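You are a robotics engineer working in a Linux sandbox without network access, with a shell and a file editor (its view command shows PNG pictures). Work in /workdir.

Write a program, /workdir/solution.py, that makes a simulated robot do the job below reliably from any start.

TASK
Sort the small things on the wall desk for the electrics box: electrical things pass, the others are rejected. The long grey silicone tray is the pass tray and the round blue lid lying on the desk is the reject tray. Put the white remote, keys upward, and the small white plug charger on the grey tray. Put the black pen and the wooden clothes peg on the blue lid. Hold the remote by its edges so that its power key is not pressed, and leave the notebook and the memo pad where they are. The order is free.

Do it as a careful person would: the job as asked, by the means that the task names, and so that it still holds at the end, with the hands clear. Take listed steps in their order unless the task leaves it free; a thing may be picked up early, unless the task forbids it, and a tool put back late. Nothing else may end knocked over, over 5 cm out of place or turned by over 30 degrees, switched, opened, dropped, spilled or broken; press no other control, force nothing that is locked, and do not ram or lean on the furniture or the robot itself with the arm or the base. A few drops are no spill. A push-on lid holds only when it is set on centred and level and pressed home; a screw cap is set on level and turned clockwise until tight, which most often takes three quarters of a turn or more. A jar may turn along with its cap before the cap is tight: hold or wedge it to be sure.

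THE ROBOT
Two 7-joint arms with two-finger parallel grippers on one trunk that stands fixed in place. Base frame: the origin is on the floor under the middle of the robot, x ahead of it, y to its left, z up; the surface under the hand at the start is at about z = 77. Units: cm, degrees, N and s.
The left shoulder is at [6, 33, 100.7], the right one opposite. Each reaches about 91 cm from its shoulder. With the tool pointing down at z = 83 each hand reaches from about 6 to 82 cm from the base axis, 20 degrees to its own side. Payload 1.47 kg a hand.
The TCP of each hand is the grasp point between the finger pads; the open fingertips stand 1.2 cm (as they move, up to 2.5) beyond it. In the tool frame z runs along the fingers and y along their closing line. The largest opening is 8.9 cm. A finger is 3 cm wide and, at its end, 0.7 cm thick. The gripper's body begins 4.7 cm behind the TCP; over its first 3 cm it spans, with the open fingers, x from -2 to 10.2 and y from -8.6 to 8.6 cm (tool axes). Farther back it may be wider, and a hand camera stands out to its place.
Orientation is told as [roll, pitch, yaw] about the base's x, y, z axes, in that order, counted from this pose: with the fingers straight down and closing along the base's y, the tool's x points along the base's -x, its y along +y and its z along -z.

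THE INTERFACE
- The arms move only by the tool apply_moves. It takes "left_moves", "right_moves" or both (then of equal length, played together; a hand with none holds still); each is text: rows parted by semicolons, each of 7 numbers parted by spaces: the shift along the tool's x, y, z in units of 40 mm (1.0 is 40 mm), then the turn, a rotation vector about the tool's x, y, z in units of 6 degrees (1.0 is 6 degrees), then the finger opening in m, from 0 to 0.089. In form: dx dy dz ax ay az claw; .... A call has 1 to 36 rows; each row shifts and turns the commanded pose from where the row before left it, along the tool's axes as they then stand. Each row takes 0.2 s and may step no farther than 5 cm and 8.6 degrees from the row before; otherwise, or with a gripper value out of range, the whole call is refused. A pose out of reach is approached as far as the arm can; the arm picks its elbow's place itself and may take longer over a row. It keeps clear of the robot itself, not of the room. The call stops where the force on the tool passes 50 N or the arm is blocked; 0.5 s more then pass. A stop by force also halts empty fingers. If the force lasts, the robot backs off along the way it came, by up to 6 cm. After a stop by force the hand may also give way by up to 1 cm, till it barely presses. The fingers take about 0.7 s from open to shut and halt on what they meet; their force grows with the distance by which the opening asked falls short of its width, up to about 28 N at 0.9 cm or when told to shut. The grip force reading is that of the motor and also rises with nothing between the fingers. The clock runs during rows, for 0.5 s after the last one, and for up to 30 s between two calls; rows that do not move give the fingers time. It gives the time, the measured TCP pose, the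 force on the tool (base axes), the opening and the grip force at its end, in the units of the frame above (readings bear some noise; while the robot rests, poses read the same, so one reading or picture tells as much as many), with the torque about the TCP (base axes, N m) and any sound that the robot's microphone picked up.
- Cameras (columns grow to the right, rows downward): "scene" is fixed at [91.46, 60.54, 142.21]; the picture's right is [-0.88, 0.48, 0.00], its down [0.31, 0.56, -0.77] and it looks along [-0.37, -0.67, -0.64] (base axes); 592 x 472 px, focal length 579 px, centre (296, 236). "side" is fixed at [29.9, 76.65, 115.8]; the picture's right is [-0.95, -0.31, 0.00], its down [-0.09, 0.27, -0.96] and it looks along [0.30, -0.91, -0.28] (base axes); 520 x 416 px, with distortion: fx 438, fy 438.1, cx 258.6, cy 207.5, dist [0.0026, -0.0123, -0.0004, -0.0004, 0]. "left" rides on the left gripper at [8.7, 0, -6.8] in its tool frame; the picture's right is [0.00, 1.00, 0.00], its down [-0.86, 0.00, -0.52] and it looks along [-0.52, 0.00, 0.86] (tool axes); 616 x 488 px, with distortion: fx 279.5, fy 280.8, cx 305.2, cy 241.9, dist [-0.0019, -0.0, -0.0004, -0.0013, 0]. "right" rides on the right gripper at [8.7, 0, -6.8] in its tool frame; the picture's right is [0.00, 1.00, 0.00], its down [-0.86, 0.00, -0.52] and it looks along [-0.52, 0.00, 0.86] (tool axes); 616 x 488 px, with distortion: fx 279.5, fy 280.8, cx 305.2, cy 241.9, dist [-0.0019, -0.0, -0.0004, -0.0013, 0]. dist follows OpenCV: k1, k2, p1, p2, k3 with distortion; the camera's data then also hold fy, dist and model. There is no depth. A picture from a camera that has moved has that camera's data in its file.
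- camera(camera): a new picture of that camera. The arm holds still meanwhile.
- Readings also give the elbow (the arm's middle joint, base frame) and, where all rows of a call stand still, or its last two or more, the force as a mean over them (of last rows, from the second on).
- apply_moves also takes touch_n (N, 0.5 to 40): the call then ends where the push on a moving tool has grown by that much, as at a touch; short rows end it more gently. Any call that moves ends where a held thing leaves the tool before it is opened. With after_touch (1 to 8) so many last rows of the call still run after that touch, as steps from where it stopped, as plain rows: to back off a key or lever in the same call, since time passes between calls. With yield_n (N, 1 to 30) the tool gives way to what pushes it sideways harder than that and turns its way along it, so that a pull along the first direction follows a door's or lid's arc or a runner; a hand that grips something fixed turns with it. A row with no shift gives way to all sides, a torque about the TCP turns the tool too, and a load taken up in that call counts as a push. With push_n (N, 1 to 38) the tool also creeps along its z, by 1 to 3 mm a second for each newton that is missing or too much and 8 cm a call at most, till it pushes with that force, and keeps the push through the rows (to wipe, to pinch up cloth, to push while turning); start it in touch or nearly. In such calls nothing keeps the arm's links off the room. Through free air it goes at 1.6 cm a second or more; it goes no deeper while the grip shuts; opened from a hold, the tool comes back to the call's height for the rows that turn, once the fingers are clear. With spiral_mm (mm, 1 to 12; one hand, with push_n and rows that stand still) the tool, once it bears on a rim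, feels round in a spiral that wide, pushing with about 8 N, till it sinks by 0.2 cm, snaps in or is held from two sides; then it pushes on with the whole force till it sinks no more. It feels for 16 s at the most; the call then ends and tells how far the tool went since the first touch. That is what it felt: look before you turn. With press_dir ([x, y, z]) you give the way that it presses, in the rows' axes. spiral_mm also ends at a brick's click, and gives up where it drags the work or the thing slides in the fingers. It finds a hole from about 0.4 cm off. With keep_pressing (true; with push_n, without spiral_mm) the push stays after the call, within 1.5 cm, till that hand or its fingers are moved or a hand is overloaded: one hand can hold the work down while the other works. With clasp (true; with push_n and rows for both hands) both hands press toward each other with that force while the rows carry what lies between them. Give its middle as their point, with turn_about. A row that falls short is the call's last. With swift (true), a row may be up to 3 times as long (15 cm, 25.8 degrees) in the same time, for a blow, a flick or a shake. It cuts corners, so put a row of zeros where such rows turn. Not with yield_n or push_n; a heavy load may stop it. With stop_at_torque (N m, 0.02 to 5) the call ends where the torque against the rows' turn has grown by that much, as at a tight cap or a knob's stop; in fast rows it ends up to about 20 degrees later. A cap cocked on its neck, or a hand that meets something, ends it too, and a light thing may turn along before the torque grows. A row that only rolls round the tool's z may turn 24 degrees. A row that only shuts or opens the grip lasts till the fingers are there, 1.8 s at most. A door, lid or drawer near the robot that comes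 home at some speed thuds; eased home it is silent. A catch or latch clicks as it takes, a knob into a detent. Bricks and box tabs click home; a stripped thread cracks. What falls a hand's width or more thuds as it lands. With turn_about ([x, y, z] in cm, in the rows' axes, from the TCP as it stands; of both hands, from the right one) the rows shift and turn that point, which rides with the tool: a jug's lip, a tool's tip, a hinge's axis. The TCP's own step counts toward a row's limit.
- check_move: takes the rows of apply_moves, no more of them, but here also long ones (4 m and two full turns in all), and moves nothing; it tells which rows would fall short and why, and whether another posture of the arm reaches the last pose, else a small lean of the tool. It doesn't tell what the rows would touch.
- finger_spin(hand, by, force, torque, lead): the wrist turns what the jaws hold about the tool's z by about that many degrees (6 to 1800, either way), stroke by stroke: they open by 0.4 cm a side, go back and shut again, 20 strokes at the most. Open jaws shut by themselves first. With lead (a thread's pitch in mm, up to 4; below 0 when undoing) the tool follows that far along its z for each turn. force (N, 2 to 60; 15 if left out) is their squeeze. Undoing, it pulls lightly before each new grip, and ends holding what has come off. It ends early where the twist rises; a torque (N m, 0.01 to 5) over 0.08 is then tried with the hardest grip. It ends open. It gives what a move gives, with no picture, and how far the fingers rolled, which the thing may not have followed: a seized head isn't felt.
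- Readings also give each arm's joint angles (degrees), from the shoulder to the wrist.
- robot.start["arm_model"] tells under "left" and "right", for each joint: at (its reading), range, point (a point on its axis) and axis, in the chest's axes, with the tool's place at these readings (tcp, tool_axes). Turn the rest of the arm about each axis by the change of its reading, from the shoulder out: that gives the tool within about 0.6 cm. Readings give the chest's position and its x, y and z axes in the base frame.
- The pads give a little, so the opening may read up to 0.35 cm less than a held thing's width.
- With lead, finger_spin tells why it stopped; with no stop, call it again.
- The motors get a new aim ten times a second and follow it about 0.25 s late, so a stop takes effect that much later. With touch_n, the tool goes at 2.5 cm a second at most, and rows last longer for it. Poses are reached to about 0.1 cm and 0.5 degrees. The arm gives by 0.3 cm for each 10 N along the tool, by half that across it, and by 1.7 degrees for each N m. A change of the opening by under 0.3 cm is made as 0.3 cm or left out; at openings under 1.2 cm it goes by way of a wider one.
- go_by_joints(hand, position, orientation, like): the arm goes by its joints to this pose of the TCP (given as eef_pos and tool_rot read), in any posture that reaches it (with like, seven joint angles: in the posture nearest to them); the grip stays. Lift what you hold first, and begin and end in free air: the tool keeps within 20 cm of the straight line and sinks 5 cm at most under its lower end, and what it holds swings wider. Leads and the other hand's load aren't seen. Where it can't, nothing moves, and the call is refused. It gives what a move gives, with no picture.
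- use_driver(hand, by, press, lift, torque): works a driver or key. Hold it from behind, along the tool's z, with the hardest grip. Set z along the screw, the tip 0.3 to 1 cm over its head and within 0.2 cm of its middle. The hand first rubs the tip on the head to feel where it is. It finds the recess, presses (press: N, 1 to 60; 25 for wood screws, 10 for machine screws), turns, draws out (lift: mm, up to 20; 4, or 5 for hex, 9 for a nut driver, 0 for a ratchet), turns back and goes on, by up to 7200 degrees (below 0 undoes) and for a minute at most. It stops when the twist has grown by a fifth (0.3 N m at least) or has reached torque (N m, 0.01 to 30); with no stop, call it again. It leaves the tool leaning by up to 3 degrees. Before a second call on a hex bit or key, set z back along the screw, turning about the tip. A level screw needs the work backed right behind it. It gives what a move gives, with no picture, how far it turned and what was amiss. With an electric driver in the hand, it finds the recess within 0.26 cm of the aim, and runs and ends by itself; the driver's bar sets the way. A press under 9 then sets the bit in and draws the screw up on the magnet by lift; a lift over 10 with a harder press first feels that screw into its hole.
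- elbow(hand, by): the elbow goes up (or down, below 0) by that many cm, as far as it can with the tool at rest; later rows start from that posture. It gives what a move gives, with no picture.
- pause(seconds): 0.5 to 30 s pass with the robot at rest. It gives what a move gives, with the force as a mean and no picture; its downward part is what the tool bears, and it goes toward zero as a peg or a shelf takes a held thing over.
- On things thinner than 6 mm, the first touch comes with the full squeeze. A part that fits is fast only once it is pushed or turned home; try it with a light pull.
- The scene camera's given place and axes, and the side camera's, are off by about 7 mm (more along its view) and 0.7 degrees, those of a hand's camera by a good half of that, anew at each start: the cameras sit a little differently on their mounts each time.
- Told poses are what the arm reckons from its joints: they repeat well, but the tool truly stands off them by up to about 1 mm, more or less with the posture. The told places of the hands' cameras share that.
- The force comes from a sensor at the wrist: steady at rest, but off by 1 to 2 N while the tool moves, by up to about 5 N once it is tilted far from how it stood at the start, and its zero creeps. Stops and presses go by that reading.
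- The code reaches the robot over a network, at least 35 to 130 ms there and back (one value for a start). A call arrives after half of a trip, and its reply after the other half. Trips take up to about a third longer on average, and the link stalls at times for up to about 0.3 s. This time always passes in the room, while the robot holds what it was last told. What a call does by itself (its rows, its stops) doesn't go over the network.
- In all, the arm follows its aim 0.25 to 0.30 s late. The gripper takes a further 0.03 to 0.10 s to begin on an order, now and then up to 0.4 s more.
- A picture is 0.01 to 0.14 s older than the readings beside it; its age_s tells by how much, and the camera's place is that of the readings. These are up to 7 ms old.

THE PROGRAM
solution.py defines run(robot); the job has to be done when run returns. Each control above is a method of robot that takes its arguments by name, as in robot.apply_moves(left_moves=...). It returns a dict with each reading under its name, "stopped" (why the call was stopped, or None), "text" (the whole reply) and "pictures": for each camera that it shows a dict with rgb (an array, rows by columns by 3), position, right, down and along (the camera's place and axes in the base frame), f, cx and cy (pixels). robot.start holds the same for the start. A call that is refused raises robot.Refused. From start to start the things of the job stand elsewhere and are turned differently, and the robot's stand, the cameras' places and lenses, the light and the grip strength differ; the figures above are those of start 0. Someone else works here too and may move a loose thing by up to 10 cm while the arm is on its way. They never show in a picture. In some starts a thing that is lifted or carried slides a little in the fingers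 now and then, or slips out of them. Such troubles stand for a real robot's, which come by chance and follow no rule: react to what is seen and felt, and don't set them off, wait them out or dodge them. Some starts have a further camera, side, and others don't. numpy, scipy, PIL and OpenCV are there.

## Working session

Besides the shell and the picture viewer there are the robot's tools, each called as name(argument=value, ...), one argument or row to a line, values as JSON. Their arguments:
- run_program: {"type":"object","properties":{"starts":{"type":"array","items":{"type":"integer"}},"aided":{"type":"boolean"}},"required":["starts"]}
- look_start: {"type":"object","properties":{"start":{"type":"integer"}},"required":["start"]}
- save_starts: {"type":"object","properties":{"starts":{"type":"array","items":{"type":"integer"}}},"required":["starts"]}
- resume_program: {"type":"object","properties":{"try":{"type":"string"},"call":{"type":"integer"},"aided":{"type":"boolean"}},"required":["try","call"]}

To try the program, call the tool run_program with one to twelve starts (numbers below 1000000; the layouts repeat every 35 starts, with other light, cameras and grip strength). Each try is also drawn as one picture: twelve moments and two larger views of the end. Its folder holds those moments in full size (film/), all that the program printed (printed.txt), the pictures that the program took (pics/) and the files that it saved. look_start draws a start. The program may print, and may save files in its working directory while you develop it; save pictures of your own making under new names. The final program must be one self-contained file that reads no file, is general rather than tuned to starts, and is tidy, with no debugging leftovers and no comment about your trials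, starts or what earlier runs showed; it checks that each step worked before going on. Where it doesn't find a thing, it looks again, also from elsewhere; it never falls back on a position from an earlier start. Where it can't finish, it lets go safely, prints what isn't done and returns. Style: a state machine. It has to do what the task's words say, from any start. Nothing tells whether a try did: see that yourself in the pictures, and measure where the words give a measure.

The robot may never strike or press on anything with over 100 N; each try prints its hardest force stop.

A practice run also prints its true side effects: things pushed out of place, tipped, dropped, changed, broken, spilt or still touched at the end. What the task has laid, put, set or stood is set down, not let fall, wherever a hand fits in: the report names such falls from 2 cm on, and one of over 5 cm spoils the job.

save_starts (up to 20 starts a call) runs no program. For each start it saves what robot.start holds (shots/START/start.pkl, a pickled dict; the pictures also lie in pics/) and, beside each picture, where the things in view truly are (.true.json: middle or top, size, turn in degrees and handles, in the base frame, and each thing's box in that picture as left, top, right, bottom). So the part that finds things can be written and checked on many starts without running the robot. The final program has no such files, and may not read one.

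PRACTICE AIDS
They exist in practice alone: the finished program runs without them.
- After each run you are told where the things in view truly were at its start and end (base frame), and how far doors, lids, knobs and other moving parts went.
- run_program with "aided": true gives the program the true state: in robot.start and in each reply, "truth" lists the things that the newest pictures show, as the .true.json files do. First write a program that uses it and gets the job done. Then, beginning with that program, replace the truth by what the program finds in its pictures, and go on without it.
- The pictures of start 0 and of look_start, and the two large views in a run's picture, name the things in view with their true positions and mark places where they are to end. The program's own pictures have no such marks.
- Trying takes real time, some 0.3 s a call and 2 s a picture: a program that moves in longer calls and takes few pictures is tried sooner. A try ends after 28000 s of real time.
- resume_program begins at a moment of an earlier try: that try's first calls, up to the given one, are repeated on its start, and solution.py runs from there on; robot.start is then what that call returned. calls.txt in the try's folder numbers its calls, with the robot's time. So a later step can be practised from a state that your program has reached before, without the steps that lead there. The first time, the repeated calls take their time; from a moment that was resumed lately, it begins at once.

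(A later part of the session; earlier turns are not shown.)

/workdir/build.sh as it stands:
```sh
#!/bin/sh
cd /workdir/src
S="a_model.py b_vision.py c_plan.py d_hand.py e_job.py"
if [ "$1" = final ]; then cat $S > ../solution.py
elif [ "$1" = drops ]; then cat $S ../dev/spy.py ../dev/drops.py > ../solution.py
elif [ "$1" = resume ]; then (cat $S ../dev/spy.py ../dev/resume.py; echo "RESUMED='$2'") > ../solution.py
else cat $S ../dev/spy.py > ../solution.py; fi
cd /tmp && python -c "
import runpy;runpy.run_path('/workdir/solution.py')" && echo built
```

```bash
cd /workdir; cat src/c_plan.py src/d_hand.py
```

```text
# ---------------------------------------------------------------- planning

HOVER = 6.0                   # how far back from a grasp the hand stops to look
TIP_CLEAR = 0.1               # fingertips above the support while they shut
LEAST_ROOM = 0.15
FLAT_TOP = DESK_Z + 2.0       # the top of all that lies flat on the desk
TRUNK_ROOM = 36.0             # the hand keeps that far from the robot's middle
PAD_POINTS = grid(np.linspace(-FINGER_HALF, FINGER_HALF, 16), -np.arange(0.05, 3.0, 0.1))


@dataclass(frozen=True)
class Grip:
    """A way to take a thing between the fingers."""
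    margins: tuple            # opening beyond the thing to come down with, the roomiest first
    shifts: tuple             # (place along the thing, cost)
    rolls: tuple = (0, -5, 5, -10, 10)
    by_ends: bool = False
    pitches: tuple = tuple(range(-35, 60, 5))
    skews: tuple = (0,)       # how far the fingers may stand askew to its sides
    shorts: tuple = (0,)      # and how far short of its middle
    shut: float = 0.0         # the opening asked of the fingers while they hold it

    def width(self, shape):
        return shape.length + shape.prongs if self.by_ends else shape.width


GRIPS = {
    "pen": [Grip((1.8, 1.0), ((0, 0), (-1.2, 1.5), (1.2, 1.5), (-2.4, 5), (2.4, 5))),
            Grip((1.0, 0.6), ((0, 4), (-3.6, 7), (3.6, 7), (-4.8, 9), (4.8, 9)),
                 pitches=tuple(range(-30, 60, 10)))],
    "peg": [Grip((1.8, 1.0), ((0.8, 0), (0, 0.5), (1.8, 0.7), (-1.2, 2.0)),
                 rolls=(0, -5, 5, -10, 10, -15, 15)),
            Grip((1.7,), ((0, 3.5),), rolls=(0,), by_ends=True, shut=6.2),
            Grip((1.7,), ((0, 14),), rolls=(0,), by_ends=True, shut=6.2, skews=(-8, 8, -16, 16))],
    # Should the remote slip out, the fingers must stay clear of its power key.
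    "remote": [Grip((2.0, 0.9), ((0, 0), (-1.0, 3), (1.0, 3)), rolls=(0,), shut=3.8),
               Grip((2.0, 0.9), ((-5.3, 9), (5.3, 9)), rolls=(0,), shut=3.8,
                    pitches=(40, 45, 50, 55, 60))],
    "charger": [Grip((2.4, 1.1), ((0, 0), (-0.8, 1.5), (0.8, 1.5)))],
}
STRETCHED = dict(rolls=(0,), pitches=(30, 40, 45, 50, 55, 60), skews=range(-40, 41, 5),
                 shorts=np.arange(8) * 0.3)
HAULS = {                     # enough to slide a thing that can't be lifted where it lies
    "charger": [Grip((4.6,), ((0, 0),), **STRETCHED),
                Grip((2.7,), ((0.6, 0),), by_ends=True, **STRETCHED)],
}
RAKE = "remote"               # held near one end, it reaches round what is too far to haul
RAKE_GRIPS = GRIPS[RAKE][1:]


@dataclass(frozen=True)
class Grasp:
    arm: Arm
    thing: Thing
    grip: Grip
    pose: np.ndarray
    opening: float
    sink: float               # how far a rolled hand comes down as it shuts
    footing: float            # the height on which the fingertips come down
    cost: float

    @property
    def sag(self):
        """How far the thing may slide down and still hang in the fingertips."""
        return self.thing.shape.height + 0.3

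    def tip_height(self, pose):
        """The height of the open fingers' lowest point, with the hand at that pose."""
        return carried(finger_points(self.opening), pose)[:, 2].min()

    def likeness(self, other):
        """One for the same pose of the same arm, and one for the same footing."""
        near = np.all(np.abs(self.pose - other.pose) < [1.5] * 3 + [13] * 3)
        return int(near and self.arm is other.arm) + int(self.footing == other.footing)

    def moved_to(self, spots):
        """The hand's poses that put the held thing at spots (x, y, z, yaw)."""
        turn = spots[..., 3] - self.thing.yaw
        poses = np.broadcast_to(self.pose, spots.shape[:-1] + (6,)).copy()
        poses[..., :2] = spots[..., :2] + turned(self.pose[:2] - self.thing.xy, turn)
        poses[..., 2] += spots[..., 2] - self.thing.z - self.sink
        poses[..., 3] += turn
        return self.arm.unwound(poses)

    def over(self, spot):
        """The hand's pose that carries the thing low over a spot."""
        height = max(self.thing.z, FLAT_TOP) + self.sag + 0.1
        return self.moved_to(np.array([*spot[:2], height, spot[3]]))

    def held(self, points):
        """Points of the thing as it lay, in the tool frame."""
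        return (points + self.sink * UP - self.pose[:3]) @ tool_axes(self.pose)

    def thing_at(self, pose, error):
        """The held thing, with the hand at that pose."""
        foot = carried(self.held(np.append(self.thing.xy, self.thing.z)[None]), pose)[0]
        return replace(self.thing, xy=foot[:2], z=foot[2], error=error,
                       yaw=self.thing.yaw + pose[3] - self.pose[3])


def crowding(clearance, wanted):
    """A cost for having less room than wanted; infinite for too little."""
    lack = np.maximum(1 - clearance / wanted, 0)
    return np.where(clearance > LEAST_ROOM, 6.0 * lack ** 2, np.inf)


@functools.lru_cache(maxsize=None)
def stance(width, height, opening, pitch, roll):
    """For a tilt of the hand at yaw 0: the tool's point from the middle of the
    gripped patch's foot, the sink, and the smaller of the two pads' patches."""
    pose = np.array([0, 0, 0, 0, pitch, roll], float)
    lowest = [carried(finger_points(gap), pose)[:, 2].min() for gap in (opening, width)]
    level = TIP_CLEAR - min(lowest)
    sink = max(lowest[1] - lowest[0], 0.0)
    patches, middles = [], []
    for side in (-1, 1):
        pad = np.insert(PAD_POINTS + [0, finger_reach(width)], 1, side * width / 2, axis=1)
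        pad = carried(pad, pose)
        weight = np.clip((0.9 * height - (pad[:, 2] + level - sink)) / 0.1, 1e-9, 1)
        patches.append(0.02 * weight.sum())
        middles.append(weight @ pad[:, :2] / weight.sum())
    return np.append(-np.mean(middles, 0), level), sink, min(patches)


def footings(room, thing):
    """Heights on which the fingertips may come down round a thing, each with the thing
    as it then lies and a cost: its own, and the tops of what it lies by or leans on."""
    yield thing.z, thing, 0.0
    for other in room.others(thing.name):
        gap = other.distance(thing.footprint()).min()
        if other.name in SUPPORTS and other.top > thing.z + 0.1 and gap < 2.0:
            leans = gap < -0.3 and other.seat > thing.z + 0.1
            yield other.top, replace(thing, z=other.seat) if leans else thing, 4.0


def hand_poses(thing, grip, opening, footing):
    """Rows of a pose, its sink and its cost, for each way to apply a grip."""
    width, rows = grip.width(thing.shape), []
    for pitch, roll in itertools.product(grip.pitches, grip.rolls):
        offset, sink, patch = stance(width, round(thing.top - footing, 1), opening, pitch, roll)
        if patch < 0.06:
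            continue
        tilt = (pitch / 25) ** 2 + (roll / 9) ** 2 + 0.1 / patch
        for flip, skew, short, (shift, cost) in itertools.product((0, 180), grip.skews, grip.shorts,
                                                                  grip.shifts):
            yaw = thing.yaw + 90 * grip.by_ends + flip + skew
            xy = thing.xy + shift * heading(thing.yaw) + turned(offset - [short, 0, 0], yaw)
            cost += tilt + (abs(skew) / 12 + 1.5 * short) ** 2
            rows.append((*xy, footing + offset[2], yaw, pitch, roll, sink, cost))
    return np.array(rows).reshape(-1, 8)


def grasps(room, arm, thing, grips):
    """Every feasible grasp of a thing by one arm."""
    found = []
    for (footing, lying, extra), grip in itertools.product(footings(room, thing), grips):
        for rank, margin in enumerate(grip.margins):
            width = grip.width(thing.shape)
            opening = min(width + margin, WIDE_OPEN)
            rows = hand_poses(lying, grip, opening, footing)
            if not len(rows):
                continue
            poses = arm.unwound(rows[:, :6])
            costs = rows[:, 7] + extra + rank
            costs += np.maximum(arm.strain(poses), arm.strain(shifted(poses, 3 * UP)))
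            keep = np.isfinite(costs)
            poses, sinks, costs = poses[keep], rows[keep, 6], costs[keep]
            if not len(poses):
                continue
            coming = [arm.clearance(room, backed(poses, back), opening, thing.name)
                      for back in (0, 0.7, 2.5, HOVER)]
            holding = arm.clearance(room, shifted(poses, -np.outer(sinks, UP)), width, thing.name)
            missing = room.wall.distance(carried(finger_points(grip.shut), poses)).min(-1)
            costs += crowding(np.min([*coming, holding, missing], 0), 0.9)
            found += [Grasp(arm, lying, grip, pose, opening, sink, footing, cost)
                      for pose, sink, cost in zip(poses, sinks, costs) if np.isfinite(cost)]
    return found


def underside(shape, spots):
    """A shape's footprint at each of several spots (x, y, yaw)."""
    return spots[:, None, :2] + turned(footprint(shape), spots[:, None, -1])


def tray_spots(room, thing):
    """Free places (x, y, z, yaw) for a thing on its tray, and a cost for each."""
    tray = room.things[GOALS[thing.name]]
    yaws = np.arange(0, 360, 10.0)
    if tray.name == "lid":
        across = {"pen": (0, -1.5, 1.5), "peg": (-3.4, 3.4)}[thing.name]
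        local = grid((0, -0.8, 0.8) if thing.name == "peg" else (0,), across, yaws)
        spots = np.column_stack([tray.xy + turned(local, local[:, 2]), local[:, 2]])
        costs = 0.3 * np.abs(local[:, 0]) + 2.0 * (np.abs(local[:, 1]) - abs(across[0]))
    else:
        inward = tray.yaw + 180 * (abs(wrap(tray.yaw - room.wall.yaw)) > 90)
        local = grid(span(10.5, 1.5), span(1.5, 1.5), yaws)
        spots = np.column_stack([tray.xy + turned(local, inward), inward + local[:, 2]])
        along = {"remote": -3.0, "charger": 9.0}[thing.name]
        inside = -tray.distance(underside(thing.shape, spots)).max(-1) - tray.shape.rim
        costs = (0.25 * np.abs(local[:, 0] - along) + 0.4 * np.abs(local[:, 1])
                 + np.where(room.wall.distance(spots) < DESK_DEPTH - 6, 0, np.inf)
                 + crowding(inside - 0.4, 2.5))
    outline = underside(thing.shape, spots)
    gaps = [other.distance(outline).min(-1) for other in (*room.others(thing.name), room.wall)
            if other is not tray]
    costs += crowding(np.min(gaps, 0) - 0.3, 2.0)
    keep = np.isfinite(costs)
    return np.insert(spots[keep], 2, tray.seat, axis=1), costs[keep]


def desk_spots(room, thing, arm):
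    """Places to which a thing can be slid over the desk toward an arm, and their costs."""
    moves = grid((9.0, 6.5, 4.0), span(75, 15))
    ways = moves[:, :1] * heading(bearing(arm.shoulder[:2] - thing.xy) + moves[:, 1])
    spots = np.column_stack([thing.xy + ways, np.tile([thing.z, thing.yaw], (len(ways), 1))])
    swept = np.hstack([thing.footprint() + share * ways[:, None] for share in (0.5, 1.0)])
    costs = 9.0 - moves[:, 0] * np.cos(np.radians(moves[:, 1]))
    costs += crowding(room.clearance(with_z(swept, thing.z + 0.1), 0.0, thing.name), 3.0)
    keep = np.isfinite(costs) & (room.wall.distance(spots) < DESK_DEPTH - 5)
    return spots[keep], costs[keep]


def best_spot(room, grasp, spots, costs):
    """The cheapest of the spots for a held thing, with its cost; None if it can't reach any."""
    if not len(spots):
        return None, np.inf
    arm, poses = grasp.arm, grasp.moved_to(spots)
    costs = costs + np.maximum(arm.strain(poses), arm.strain(shifted(poses, 3 * UP)))
    costs += np.abs(poses[:, 3] - grasp.pose[3]) / 150
    order = np.argsort(costs)[:120]
    poses = shifted(poses[order], (0.05 + grasp.sink) * UP)
    room_left = np.min([arm.clearance(room, backed(poses, back), grasp.opening, grasp.thing.name)
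                        for back in (0, 2.5, HOVER)], 0)
    costs = costs[order] + crowding(room_left, 1.2)
    return spots[order[costs.argmin()]] if np.isfinite(costs.min()) else None, costs.min()


def best_transfer(room, candidates, spots, costs):
    """The grasp and the spot that are cheapest together, or two Nones."""
    best, least = (None, None), np.inf
    for grasp in sorted(candidates, key=lambda grasp: grasp.cost):
        if grasp.cost + costs.min(initial=np.inf) >= least:
            break
        spot, cost = best_spot(room, grasp, spots, costs)
        if grasp.cost + cost < least:
            best, least = (grasp, spot), grasp.cost + cost
    return best


def best_stroke(room, grasp, thing):
    """A stroke with the held rake's side that sweeps a thing toward the arm: the rake's
    first spot, its way and the cost, which is infinite if there is no such stroke."""
    arm, rake = grasp.arm, grasp.thing
    side, slant, overlap, length = grid((-1, 1), range(15, 65, 5), (1.5, 2.5, 3.5), (5, 9)).T
    yaws = bearing(thing.xy - arm.shoulder[:2]) + side * slant
    behind = np.max((thing.xy - thing.footprint()) @ heading(yaws + 90 * side).T, 0) + 0.8
    places = np.column_stack([overlap - rake.shape.length / 2,
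                              -side * (behind + rake.shape.width / 2)])
    spots = np.column_stack([with_z(thing.xy + turned(places, yaws), thing.z + 0.6),
                             yaws + rake.yaw - grasp.pose[3]])
    ways = with_z(length[:, None] * heading(yaws + 90 * side), 0.0)
    swept = np.hstack([underside(rake.shape, spots), [thing.footprint()] * len(spots)])
    poses = grasp.moved_to(spots)
    room_left = [clearance for way in (0 * ways, ways / 2, ways) for clearance in (
        arm.clearance(room, shifted(poses, way), rake.shape.width, rake.name),
        room.clearance(with_z(swept, thing.z + 0.1) + way[:, None], 0.0, thing.name))]
    costs = (crowding(np.min(room_left, 0) - 0.4, 2.0) + 0.3 * arm.strain(poses)
             + (3.5 - overlap) ** 2 + 2 * (9 - length * np.sin(np.radians(slant))))
    costs[room.wall.distance(thing.xy + ways[:, :2]) > DESK_DEPTH - 5] = np.inf
    return spots[costs.argmin()], ways[costs.argmin()], costs.min()


def between(start, end, step):
    """Poses from after `start` up to `end`, in steps short enough for one row."""
    change = end - start
    count = max(np.linalg.norm(change[:3]) / step, np.abs(change[3:]).sum() / (2.7 * step), 1)
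    return np.linspace(start, end, int(np.ceil(count - 1e-6)) + 1)[1:]


def trace(start, stops, step):
    return np.concatenate([between(a, b, step) for a, b in zip([start, *stops], stops)])


def route(room, arm, start, end, gap, floor, grasp=None):
    """Stops of a free way between two poses whose middle part keeps the tool's point at
    `floor` or higher, or None.  With a grasp, its thing rides along, low over the desk."""
    ignore = grasp.thing.name if grasp else None
    load = grasp and grasp.held(with_z(grasp.thing.footprint(), grasp.thing.z - grasp.sag))

    def margins(poses):
        """How far each pose is within each of the limits."""
        limits = [arm.clearance(room, poses, gap, ignore) - 2.0, arm.slack(poses) - 0.8,
                  np.linalg.norm(poses[:, :2], axis=1) - TRUNK_ROOM, 185 - np.abs(arm.twist(poses))]
        if grasp:
            limits += [room.clearance(carried(load, poses), 0.0, ignore) - 1.5,
                       DESK_DEPTH - 8 - room.wall.distance(poses)]
        return np.array(limits)

    def drawn_in(pose, height, pull):
        inward = heading(bearing(arm.shoulder - pose[:3])) - heading(room.wall.yaw)
        inward *= pull / np.linalg.norm(inward)
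        return shifted(pose, [*inward, height - pose[2]])

    allowed = np.minimum(margins(np.array([start, end])).min(1) - 0.1, 0)
    ways = []
    for lift, first, last in itertools.product((0, 1, 2, 5, 10, 16), *[(0, 3, 8, 16)] * 2):
        level = floor + lift
        for heights in {(level, level), (max(level, start[2]), max(level, end[2]))}:
            out, back = drawn_in(start, heights[0], first), drawn_in(end, heights[1], last)
            dip = max(start[2] - out[2], 0) + max(end[2] - back[2], 0)
            cost = (4 if grasp else 1) * lift + first + last + dip
            ways.append((cost, [out, back, end]))
            ways.append((cost + 6, [out, np.append(out[:3], end[3:]), back, end]))
            ways.append((cost + 6, [out, np.append(back[:3], start[3:]), back, end]))
    for _, stops in sorted(ways, key=lambda way: way[0]):
        if (margins(trace(start, stops, 1.5)).min(1) >= allowed).all():
            return stops
    return None


def lookouts(room, arm, xy, distance):
    """Poses from which a hand's camera sees a point on the desk from that far, with costs."""
    angles = grid(np.arange(-180, 180, 15), np.arange(0, 61, 10), (0,))
    poses = np.column_stack([np.zeros((len(angles), 3)), angles])
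    axes = tool_axes(poses)
    aim = axes @ (CAMERA_AIM + [0.15, 0, 0])
    aim /= np.linalg.norm(aim, axis=1, keepdims=True)
    poses[:, :3] = np.append(xy, DESK_Z) - distance * aim - axes @ CAMERA_PLACE
    poses = arm.unwound(poses)
    costs = arm.strain(poses) + crowding(arm.clearance(room, poses, WIDE_OPEN) - 2.0, 3.0)
    costs += 12 * (1 + aim[:, 2]) + np.abs(arm.twist(poses)) / 60
    keep = (np.isfinite(costs) & (poses[:, 2] > DESK_Z + 9)
            & (np.linalg.norm(poses[:, :2], axis=1) > TRUNK_ROOM))
    return zip(poses[keep], costs[keep])


def readiness(arm):
    """A pose over the middle of the desk at which the upper arm can stand upright."""
    yaw = -25.0 * np.sign(arm.shoulder[1])
    return np.array([*(arm.shoulder[:2] + 48 * heading(yaw)), arm.shoulder[2], yaw, 0, 0])


def parking(room, arm):
    """A pose in front of the arm's shoulder, out of the other arm's way."""
    outward = np.sign(arm.shoulder[1]) * np.array([8.0, 3.0, -2.0])
    poses = shifted(np.zeros((3, 6)), arm.shoulder + REST + grid((0,), outward, (0,)))
    return poses[np.argmax(np.minimum(arm.clearance(room, poses, WIDE_OPEN), 4.0))]


# ---------------------------------------------------------------- the robot

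ROW_SHIFT, ROW_TURN, MOST_ROWS = 4.0, 6.0, 36
MOST_WINDING = 60.0


class Trouble(Exception):
    """A step did not go as planned."""


class Hand:
    """Drives one arm and keeps its latest readings."""

    def __init__(self, robot, name):
        self.robot = robot
        self.name = name
        self.arm = Arm(name, robot.start)
        self.mount = Mount()
        self.readings = robot.start
        self.opening = WIDE_OPEN
        self.gripping = False
        self.bumps = 0

    def read(self, what):
        return np.array(self.readings[f"{self.name}_{what}"], float)

    @property
    def gap(self):
        return float(self.read("finger_gap"))

    @property
    def holds(self):
        return self.gripping and self.gap > self.opening + 0.45

    @property
    def pose(self):
        axes = Rotation.from_euler("xyz", self.read("tool_rot"), degrees=True).as_matrix()
        turn = Rotation.from_matrix(axes @ READING_ZERO @ FINGERS_DOWN)
        yaw, roll, pitch = turn.as_euler("ZXY", degrees=True)
        twist = self.arm.wrist_sign * self.read("joint angles")[[4, 6]].sum()
        return self.arm.unwound([*self.read("eef_pos"), yaw, -pitch, roll], twist)

    @property
    def flipped(self):
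        """Whether the wrist has turned over, which shortens the arm's reach."""
        turn, bend = self.read("joint angles")[4:6]
        return abs(turn) > 100 and bend < 45

    @property
    def wound(self):
        """Whether the wrist or the upper arm is twisted so that a joint's end is near."""
        return self.flipped or abs(self.read("joint angles")[2]) > MOST_WINDING

    def is_at(self, pose, distance, angle):
        miss = self.pose - pose
        return np.linalg.norm(miss[:3]) < distance and np.abs(wrap(miss[3:])).max() < angle

    def view(self, reply=None):
        """What the hand's camera shows, in a reply or in a new picture."""
        reply = reply or self.robot.camera(camera=self.name)
        return self.mount.view(reply["pictures"][self.name], self.pose, self.gap)

    def rows(self, poses):
        poses = np.vstack([self.pose, poses])
        axes = tool_axes(poses)
        inverse = np.swapaxes(axes[:-1], 1, 2)
        shifts = (inverse @ np.diff(poses[:, :3], axis=0)[..., None])[..., 0]
        turns = Rotation.from_matrix(inverse @ axes[1:]).as_rotvec(degrees=True)
        rows = np.column_stack([shifts / ROW_SHIFT, turns / ROW_TURN])
        return "; ".join(" ".join(f"{value:.5f}" for value in (*row, self.opening / 100))
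                         for row in rows)

    def follow(self, poses, **options):
        """Goes through the poses, one a row.  Tells why it was stopped, if it was."""
        for first in range(0, len(poses), MOST_ROWS):
            moves = {f"{self.name}_moves": self.rows(poses[first:first + MOST_ROWS])}
            self.readings = self.robot.apply_moves(**moves, **options)
            if self.readings["stopped"]:
                return self.readings["stopped"]
        return None

    def go(self, stops, step=3.0):
        """Goes through the stops and makes sure that it has arrived."""
        for way in (stops, stops[-1:]):
            start = self.pose
            poses = trace(start, way, step)
            stopped = self.follow(np.vstack([poses, poses[-1]]))
            if stopped:
                if "force" in stopped or "blocked" in stopped:
                    self.back_off(np.vstack([start, poses]))
                raise Trouble(f"the {self.name} hand was {stopped.split(';')[0]}")
            if self.is_at(stops[-1], 0.35, 2.0):
                return
        raise Trouble(f"the {self.name} hand fell short of its aim")

    def back_off(self, way):
        """Goes a little back along a way on which it has met something."""
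        self.bumps += 1
        reached = np.linalg.norm(way - self.pose, axis=1).argmin()
        self.follow(trace(self.pose, [way[max(reached - 2, 0)]] * 2, 1.5))

    def unwind(self):
        """Stands the upper arm upright, then turns the shoulder and the wrist back."""
        self.readings = self.robot.elbow(hand=self.name, by=30)
        if self.wound:
            first, _, third, fourth, _, sixth, _ = self.read("joint angles").tolist()
            self.readings = self.robot.go_by_joints(
                hand=self.name, position=self.read("eef_pos").tolist(),
                orientation=self.read("tool_rot").tolist(),
                like=[wrap(first + third), 0, 0, fourth, 0, abs(sixth), 0])

    def feel(self, quick, depth, force):
        """Goes to a pose, then creeps down from it.  Tells whether it touched something."""
        poses = np.vstack([between(self.pose, quick, 0.5),
                           between(quick, shifted(quick, -depth * UP), 0.08)])
        return bool(self.follow(poses, touch_n=force))

    def set_fingers(self, opening, gripping, rise=0.0):
        self.opening, self.gripping = opening, gripping
        self.follow(np.linspace(self.pose, shifted(self.pose, rise * UP), 4)[[1, 2, 3, 3]])
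```

```bash
cd /workdir; sh build.sh final; wc -l solution.py; grep -n -i -E "truth|pickle|open\(|spy|debug|start [0-9]|trial" solution.py; python -m pyflakes solution.py 2>&1 | head; sed -n 338,412p solution.py
```

```text
built
1585 solution.py
python3.13: No module named pyflakes
        return np.where((slack > 0.3) & (twist < WRIST_LIMIT), cost, np.inf)


# ---------------------------------------------------------------- seeing

COLOUR_AXES = np.float32([[1 / 3, 1 / 3, 1 / 3], [-1, 0, 1], [-0.5, 1, -0.5]])
MOUNT_SHIFTS = grid(span(1.2, 0.1), span(1.2, 0.1), span(2.2, 0.2))
HOUSING_SLOPE = 0.72          # from there down a hand's camera sees its own housing
SIDE_PROBES = 8
COARSEST = 0.4                # the largest pixel on the desk that is of any use
FINE_ENOUGH = 0.25            # and the largest by which things are told apart
FARTHEST_MOVE = 12.0          # a thing that has left its place is first looked for so near


def pick(image, columns, rows):
    return cv2.remap(image, np.ascontiguousarray(columns), np.ascontiguousarray(rows),
                     cv2.INTER_LINEAR, borderValue=(np.nan,) * 4)


def average(values, unseen=0.0):
    """The mean along the last axis, with a stand-in for what can't be seen."""
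    return np.nan_to_num(values, nan=unseen).mean(-1)


class View:
    """A picture in log colours; what can't be seen in it is not a number."""

    def __init__(self, picture):
        self.lens = np.array([[picture["f"], 0, picture["cx"]],
                              [0, picture.get("fy", picture["f"]), picture["cy"]], [0, 0, 1]])
        self.axes = np.array([picture["right"], picture["down"], picture["along"]])
        self.position = np.array(picture["position"], float)
        self.desk_colour = None
        rgb = cv2.undistort(picture["rgb"], self.lens, np.array(picture.get("dist", [0.0] * 5)))
        rgb = cv2.GaussianBlur(rgb.astype(np.float32), (0, 0), 1.0)
        self.logs = np.log(rgb + 8) @ COLOUR_AXES.T
        self.glare = rgb.min(-1) > 245
        self.logs[:2] = self.logs[-2:] = self.logs[:, :2] = self.logs[:, -2:] = np.nan

    def pixels(self, points):
        image = (points - self.position) @ (self.lens @ self.axes).T
        return (image[..., :2] / np.maximum(image[..., 2:], 0.5)).astype(np.float32)

    def hide(self, points):
        """Blanks out the convex body with these corners."""
        points = points[(points - self.position) @ self.axes[2] > 0.5]
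        if len(points):
            mask = np.zeros(self.logs.shape[:2], np.uint8)
            cv2.fillConvexPoly(mask, cv2.convexHull(self.pixels(points).astype(np.int32)), 1)
            self.logs[cv2.dilate(mask, np.ones((7, 7))) > 0] = np.nan

    def colours(self, points):
        pixels = self.pixels(points).reshape(-1, points.shape[-2], 2)
        return pick(self.logs, pixels[..., 0], pixels[..., 1]).reshape(points.shape)

    def grain(self, xy):
        """The size of a pixel at those points on the desk."""
        way = with_z(xy, DESK_Z) - self.position
        return np.sum(way ** 2, -1) / np.abs(way[..., 2]) / self.lens[0, 0]

    def desk_points(self, wall, step):
        """The points of a grid over the desk that show well."""
        xy = self.position[:2] + grid(span(75, step), span(75, step))
        height, width = self.logs.shape[:2]
        columns, rows = np.clip(self.pixels(with_z(xy, DESK_Z + 1)), 0, [width - 1, height - 1]).T
        keep = np.isfinite(self.logs[rows.astype(int), columns.astype(int), 0])
        if wall:
            keep &= np.abs(wall.distance(xy) - DESK_DEPTH / 2) < DESK_DEPTH / 2
        return xy[keep & (self.grain(xy) < COARSEST)]


class Mount:
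    """Learns from the outlines of its own fingers how a hand's camera truly sits."""

    def __init__(self):
```

run_program(
  starts=[140,141],
)

```text
start 140: the program ran to its end; ended at 173 s after 74 calls; force stops 0; side effects: none; picture: runs/029_start140/film.png
truly, at the start (base frame, cm): air conditioner remote middle [57.6, 11.0, 79.1], turned -45.0 degrees; silicone iron rest middle [44.4, -10.4, 77.6], turned 45.0 degrees; pen middle [65.0, 10.7, 78.7], turned -55.0 degrees; blue tub lid middle [70.9, -10.1, 77.5], turned -45.0 degrees; clothes peg middle [78.0, -16.0, 77.5], turned 47.0 degrees; plug charger middle [83.9, 18.8, 78.2], turned 126.0 degrees; power key middle [57.3, 10.6, 80.2], slid to -0.0 (shut 0.0, open 0.2); notebook middle [61.3, 7.3, 77.6], turned -51.0 degrees; memo pad middle [57.6, -1.0, 78.6], turned -69.0 degrees; right desk drawer middle [62.7, 2.9, 68.0], slid to 0.0 (shut 0.0, open 28.0)
truly, at the end (base frame, cm): air conditioner remote middle [42.3, -8.1, 78.5], turned -134.0 degrees; silicone iron rest middle [44.4, -10.4, 77.6], turned 45.0 degrees; pen middle [70.9, -10.2, 78.4], turned -50.0 degrees; blue tub lid middle [71.0, -10.1, 77.5], turned -45.0 degrees; clothes peg middle [69.2, -7.9, 78.4], turned 39.0 degrees; plug charger middle [52.9, -16.9, 78.8], turned 45.0 degrees; power key middle [42.0, -7.7, 79.6], slid to -0.0 (shut 0.0, open 0.2); memo pad middle [57.6, -1.0, 78.6], turned -69.0 degrees; notebook middle [61.3, 7.3, 77.6], turned -51.0 degrees; peg jaw middle [69.1, -7.1, 78.4], turned to -0.0 degrees (shut 0.0, open 15.0); right desk drawer middle [62.7, 2.9, 68.0], slid to 0.0 (shut 0.0, open 28.0)
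truly, parts that move: power key slides from 0 (shut) to 2 (open) mm: -0 at the start, -0 to -0 on the way, -0 at the end; right desk drawer slides from 0 (shut) to 280 (open) mm: 0 at the start, 0 to 0 on the way, 0 at the end; peg jaw turns from 0 (shut) to 15 (open) degrees: -0 at the start, -0 to -0 on the way, -0 at the end; left desk drawer slides from 0 (shut) to 280 (open) mm: 0 at the start, 0 to 0 on the way, 0 at the end

start 141: the program ran to its end; ended at 179 s after 76 calls; force stops 0; side effects: none; picture: runs/029_start141/film.png
truly, at the start (base frame, cm): air conditioner remote middle [67.0, 8.8, 79.1], turned -45.0 degrees; silicone iron rest middle [53.8, -12.6, 77.6], turned 45.0 degrees; pen middle [74.4, 8.5, 78.7], turned -55.0 degrees; blue tub lid middle [80.3, -12.3, 77.5], turned -45.0 degrees; clothes peg middle [69.3, -23.0, 77.5], turned -124.0 degrees; plug charger middle [79.1, 27.3, 78.2], turned -166.0 degrees; peg jaw middle [69.6, -23.8, 77.5], turned to -0.0 degrees (shut 0.0, open 15.0); memo pad middle [67.0, -3.2, 78.6], turned -69.0 degrees; power key middle [66.7, 8.4, 80.2], slid to -0.0 (shut 0.0, open 0.2)
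truly, at the end (base frame, cm): air conditioner remote middle [51.6, -10.0, 78.5], turned -135.0 degrees; silicone iron rest middle [53.8, -12.6, 77.6], turned 45.0 degrees; pen middle [79.9, -12.5, 78.4], turned -50.0 degrees; blue tub lid middle [80.3, -12.3, 77.5], turned -45.0 degrees; clothes peg middle [78.0, -9.5, 78.4], turned -140.0 degrees; plug charger middle [60.5, -18.9, 78.8], turned 136.0 degrees; power key middle [51.2, -9.7, 79.6], slid to -0.0 (shut 0.0, open 0.2); memo pad middle [67.0, -3.2, 78.6], turned -69.0 degrees; notebook middle [70.7, 5.1, 77.6], turned -51.0 degrees; peg jaw middle [78.0, -10.3, 78.4], turned to -0.0 degrees (shut 0.0, open 15.0); right desk drawer middle [66.3, -0.6, 68.0], slid to 0.0 (shut 0.0, open 28.0)
truly, parts that move: peg jaw turns from 0 (shut) to 15 (open) degrees: -0 at the start, -0 to -0 on the way, -0 at the end; power key slides from 0 (shut) to 2 (open) mm: -0 at the start, -0 to -0 on the way, -0 at the end; right desk drawer slides from 0 (shut) to 280 (open) mm: 0 at the start, 0 to 0 on the way, 0 at the end; left desk drawer slides from 0 (shut) to 280 (open) mm: 0 at the start, 0 to 0 on the way, 0 at the end
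```

run_program(
  starts=[20,21,22,23,24],
)

```text
start 20: the program ran to its end; ended at 263 s after 112 calls; force stops 0; side effects: none; picture: runs/030_start20/film.png
truly, at the start (base frame, cm): air conditioner remote middle [58.3, 10.3, 79.1], turned -45.0 degrees; silicone iron rest middle [45.1, -11.2, 77.6], turned 45.0 degrees; pen middle [65.7, 10.0, 78.7], turned -55.0 degrees; blue tub lid middle [71.6, -10.8, 77.5], turned -45.0 degrees; clothes peg middle [58.8, -28.5, 77.5], turned -135.0 degrees; plug charger middle [91.6, 20.3, 78.2], turned -69.0 degrees; peg jaw middle [59.0, -29.4, 77.5], turned to -0.0 degrees (shut 0.0, open 15.0); memo pad middle [58.3, -1.7, 78.6], turned -69.0 degrees; power key middle [58.0, 9.9, 80.2], slid to -0.0 (shut 0.0, open 0.2); notebook middle [62.0, 6.6, 77.6], turned -51.0 degrees
truly, at the end (base frame, cm): air conditioner remote middle [43.0, -8.7, 78.5], turned -136.0 degrees; silicone iron rest middle [45.1, -11.2, 77.6], turned 45.0 degrees; pen middle [71.1, -11.0, 78.4], turned -70.0 degrees; blue tub lid middle [71.6, -10.8, 77.5], turned -45.0 degrees; clothes peg middle [70.3, -7.2, 78.4], turned -160.0 degrees; plug charger middle [51.9, -19.1, 78.8], turned -137.0 degrees; power key middle [42.6, -8.4, 79.6], slid to -0.0 (shut 0.0, open 0.2); memo pad middle [58.3, -1.7, 78.6], turned -69.0 degrees; notebook middle [62.0, 6.6, 77.6], turned -51.0 degrees; peg jaw middle [70.1, -8.1, 78.4], turned to -0.0 degrees (shut 0.0, open 15.0); right desk drawer middle [59.2, 6.5, 68.0], slid to 0.0 (shut 0.0, open 28.0)
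truly, parts that move: peg jaw turns from 0 (shut) to 15 (open) degrees: -0 at the start, -0 to -0 on the way, -0 at the end; power key slides from 0 (shut) to 2 (open) mm: -0 at the start, -0 to -0 on the way, -0 at the end; right desk drawer slides from 0 (shut) to 280 (open) mm: 0 at the start, 0 to 0 on the way, 0 at the end; left desk drawer slides from 0 (shut) to 280 (open) mm: 0 at the start, 0 to 0 on the way, 0 at the end
Trouble in GRASP: the peg is not where it was
Trouble in GRASP: the peg is not where it was
Trouble in GRASP: the charger is not where it was

start 21: the program ran to its end; ended at 223 s after 103 calls; force stops 0; side effects: none; picture: runs/030_start21/film.png
truly, at the start (base frame, cm): air conditioner remote middle [50.0, 8.7, 79.1], turned 136.0 degrees; silicone iron rest middle [41.4, -10.9, 77.6], turned 45.0 degrees; pen middle [61.9, 10.2, 78.7], turned -55.0 degrees; blue tub lid middle [67.9, -10.6, 77.5], turned -45.0 degrees; clothes peg middle [59.6, -23.0, 77.5], turned -36.0 degrees; plug charger middle [77.8, 30.6, 78.2], turned 90.0 degrees; power key middle [50.3, 9.1, 80.2], slid to -0.0 (shut 0.0, open 0.2); peg jaw middle [60.4, -22.7, 77.5], turned to -0.0 degrees (shut 0.0, open 15.0); notebook middle [58.3, 6.8, 77.6], turned -51.0 degrees; memo pad middle [54.6, -1.5, 78.6], turned -69.0 degrees; right desk drawer middle [59.2, 6.5, 68.0], slid to 0.0 (shut 0.0, open 28.0)
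truly, at the end (base frame, cm): air conditioner remote middle [39.4, -8.2, 78.5], turned 45.0 degrees; silicone iron rest middle [41.4, -10.9, 77.6], turned 45.0 degrees; pen middle [67.5, -10.8, 78.4], turned -60.0 degrees; blue tub lid middle [67.9, -10.6, 77.5], turned -45.0 degrees; clothes peg middle [66.2, -7.1, 78.4], turned -150.0 degrees; plug charger middle [48.5, -16.6, 78.8], turned 45.0 degrees; power key middle [39.7, -8.6, 79.6], slid to -0.0 (shut 0.0, open 0.2); memo pad middle [54.6, -1.5, 78.6], turned -69.0 degrees; notebook middle [58.3, 6.8, 77.6], turned -51.0 degrees; peg jaw middle [66.1, -8.0, 78.4], turned to -0.0 degrees (shut 0.0, open 15.0); right desk drawer middle [59.2, 6.5, 68.0], slid to 0.0 (shut 0.0, open 28.0)
truly, parts that move: power key slides from 0 (shut) to 2 (open) mm: -0 at the start, -0 to -0 on the way, -0 at the end; peg jaw turns from 0 (shut) to 15 (open) degrees: -0 at the start, -0 to -0 on the way, -0 at the end; right desk drawer slides from 0 (shut) to 280 (open) mm: 0 at the start, 0 to 0 on the way, 0 at the end; left desk drawer slides from 0 (shut) to 280 (open) mm: 0 at the start, 0 to 0 on the way, 0 at the end
Trouble in GRASP: the charger is not where it was
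Trouble in CARRY: the left hand was stopped in row 8 (left hand): the held thing left the tool
Trouble in CARRY: the left hand was stopped in row 13 (left hand): the held thing left the tool

start 22: the program ran to its end; ended at 171 s after 72 calls; force stops 0; side effects: none; picture: runs/030_start22/film.png
truly, at the start (base frame, cm): air conditioner remote middle [65.1, 3.5, 79.1], turned -45.0 degrees; silicone iron rest middle [51.9, -17.9, 77.6], turned 45.0 degrees; pen middle [72.5, 3.2, 78.7], turned -55.0 degrees; blue tub lid middle [78.4, -17.6, 77.5], turned -45.0 degrees; clothes peg middle [64.3, -34.8, 77.5], turned -175.0 degrees; plug charger middle [83.3, 22.9, 78.2], turned 27.0 degrees; power key middle [64.8, 3.1, 80.2], slid to -0.0 (shut 0.0, open 0.2); notebook middle [68.8, -0.2, 77.6], turned -51.0 degrees; peg jaw middle [63.9, -35.6, 77.5], turned to -0.0 degrees (shut 0.0, open 15.0); memo pad middle [65.1, -8.5, 78.6], turned -69.0 degrees; right desk drawer middle [66.3, -0.6, 68.0], slid to 0.0 (shut 0.0, open 28.0)
truly, at the end (base frame, cm): air conditioner remote middle [48.8, -11.4, 78.5], turned -136.0 degrees; silicone iron rest middle [51.9, -17.9, 77.6], turned 45.0 degrees; pen middle [78.0, -17.6, 78.4], turned -71.0 degrees; blue tub lid middle [78.4, -17.6, 77.5], turned -45.0 degrees; clothes peg middle [76.9, -13.9, 78.4], turned -170.0 degrees; plug charger middle [57.7, -23.5, 78.8], turned -44.0 degrees; power key middle [48.4, -11.1, 79.6], slid to -0.0 (shut 0.0, open 0.2); memo pad middle [65.1, -8.5, 78.6], turned -69.0 degrees; notebook middle [68.8, -0.2, 77.6], turned -51.0 degrees; peg jaw middle [76.6, -14.7, 78.4], turned to -0.0 degrees (shut 0.0, open 15.0); right desk drawer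 middle [66.3, -0.6, 68.0], slid to 0.0 (shut 0.0, open 28.0)
truly, parts that move: power key slides from 0 (shut) to 2 (open) mm: -0 at the start, -0 to -0 on the way, -0 at the end; peg jaw turns from 0 (shut) to 15 (open) degrees: -0 at the start, -0 to -0 on the way, -0 at the end; right desk drawer slides from 0 (shut) to 280 (open) mm: 0 at the start, 0 to 0 on the way, 0 at the end

start 23: the program ran to its end; ended at 207 s after 96 calls; force stops 0; side effects: none; picture: runs/030_start23/film.png
truly, at the start (base frame, cm): air conditioner remote middle [61.9, 10.8, 79.1], turned -45.0 degrees; silicone iron rest middle [48.7, -10.7, 77.6], turned 45.0 degrees; pen middle [69.3, 10.5, 78.7], turned -55.0 degrees; blue tub lid middle [75.2, -10.3, 77.5], turned -45.0 degrees; clothes peg middle [66.6, -26.4, 77.5], turned 156.0 degrees; plug charger middle [76.1, 26.1, 78.2], turned -61.0 degrees; power key middle [61.6, 10.4, 80.2], slid to -0.0 (shut 0.0, open 0.2); memo pad middle [61.9, -1.2, 78.6], turned -69.0 degrees; peg jaw middle [65.9, -26.9, 77.5], turned to -0.0 degrees (shut 0.0, open 15.0); notebook middle [65.6, 7.1, 77.6], turned -51.0 degrees; right desk drawer middle [66.2, 6.5, 68.0], slid to 0.0 (shut 0.0, open 28.0)
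truly, at the end (base frame, cm): air conditioner remote middle [46.7, -8.2, 78.5], turned -136.0 degrees; silicone iron rest middle [48.7, -10.7, 77.6], turned 45.0 degrees; pen middle [74.6, -10.6, 78.4], turned -51.0 degrees; blue tub lid middle [75.2, -10.3, 77.5], turned -45.0 degrees; clothes peg middle [77.1, -12.5, 78.4], turned -139.0 degrees; plug charger middle [54.2, -18.1, 78.8], turned -135.0 degrees; power key middle [46.4, -7.9, 79.6], slid to -0.0 (shut 0.0, open 0.2); memo pad middle [61.9, -1.2, 78.6], turned -69.0 degrees; notebook middle [65.6, 7.1, 77.6], turned -51.0 degrees; peg jaw middle [77.2, -13.4, 78.4], turned to -0.0 degrees (shut 0.0, open 15.0); right desk drawer middle [66.2, 6.5, 68.0], slid to 0.0 (shut 0.0, open 28.0)
truly, parts that move: power key slides from 0 (shut) to 2 (open) mm: -0 at the start, -0 to -0 on the way, -0 at the end; peg jaw turns from 0 (shut) to 15 (open) degrees: -0 at the start, -0 to -0 on the way, -0 at the end; right desk drawer slides from 0 (shut) to 280 (open) mm: 0 at the start, 0 to 0 on the way, 0 at the end; left desk drawer slides from 0 (shut) to 280 (open) mm: 0 at the start, 0 to 0 on the way, 0 at the end
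Trouble in GRASP: the charger is not where it was
Trouble in CARRY: the left hand was stopped in row 10 (left hand): the held thing left the tool

start 24: the program ran to its end; ended at 174 s after 73 calls; force stops 0; side effects: none; picture: runs/030_start24/film.png
truly, at the start (base frame, cm): air conditioner remote middle [63.1, 11.9, 79.1], turned -45.0 degrees; silicone iron rest middle [46.8, -11.7, 77.6], turned 51.0 degrees; pen middle [70.4, 11.6, 78.7], turned -55.0 degrees; blue tub lid middle [76.4, -9.2, 77.5], turned -45.0 degrees; clothes peg middle [59.5, -25.8, 77.5], turned 76.0 degrees; plug charger middle [87.3, 45.2, 78.2], turned -141.0 degrees; peg jaw middle [58.9, -25.2, 77.5], turned to -0.0 degrees (shut 0.0, open 15.0); memo pad middle [63.1, -0.1, 78.6], turned -69.0 degrees; power key middle [62.7, 11.6, 80.2], slid to -0.0 (shut 0.0, open 0.2); notebook middle [66.7, 8.2, 77.6], turned -51.0 degrees; right desk drawer middle [62.7, 2.9, 68.0], slid to 0.0 (shut 0.0, open 28.0)
truly, at the end (base frame, cm): air conditioner remote middle [44.7, -9.7, 78.5], turned -130.0 degrees; silicone iron rest middle [46.8, -11.7, 77.6], turned 51.0 degrees; pen middle [75.9, -9.5, 78.4], turned -61.0 degrees; blue tub lid middle [76.4, -9.3, 77.5], turned -45.0 degrees; clothes peg middle [74.9, -6.6, 78.4], turned 30.0 degrees; plug charger middle [54.6, -16.6, 78.8], turned 60.0 degrees; power key middle [44.3, -9.4, 79.6], slid to -0.0 (shut 0.0, open 0.2); memo pad middle [63.1, -0.1, 78.6], turned -69.0 degrees; notebook middle [66.7, 8.2, 77.6], turned -51.0 degrees; peg jaw middle [74.9, -5.8, 78.4], turned to -0.0 degrees (shut 0.0, open 15.0); right desk drawer middle [62.7, 2.9, 68.0], slid to 0.0 (shut 0.0, open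 28.0)
truly, parts that move: peg jaw turns from 0 (shut) to 15 (open) degrees: -0 at the start, -0 to -0 on the way, -0 at the end; power key slides from 0 (shut) to 2 (open) mm: -0 at the start, -0 to -0 on the way, -0 at the end; right desk drawer slides from 0 (shut) to 280 (open) mm: 0 at the start, 0 to 0 on the way, 0 at the end; left desk drawer slides from 0 (shut) to 280 (open) mm: 0 at the start, 0 to 0 on the way, 0 at the end
```

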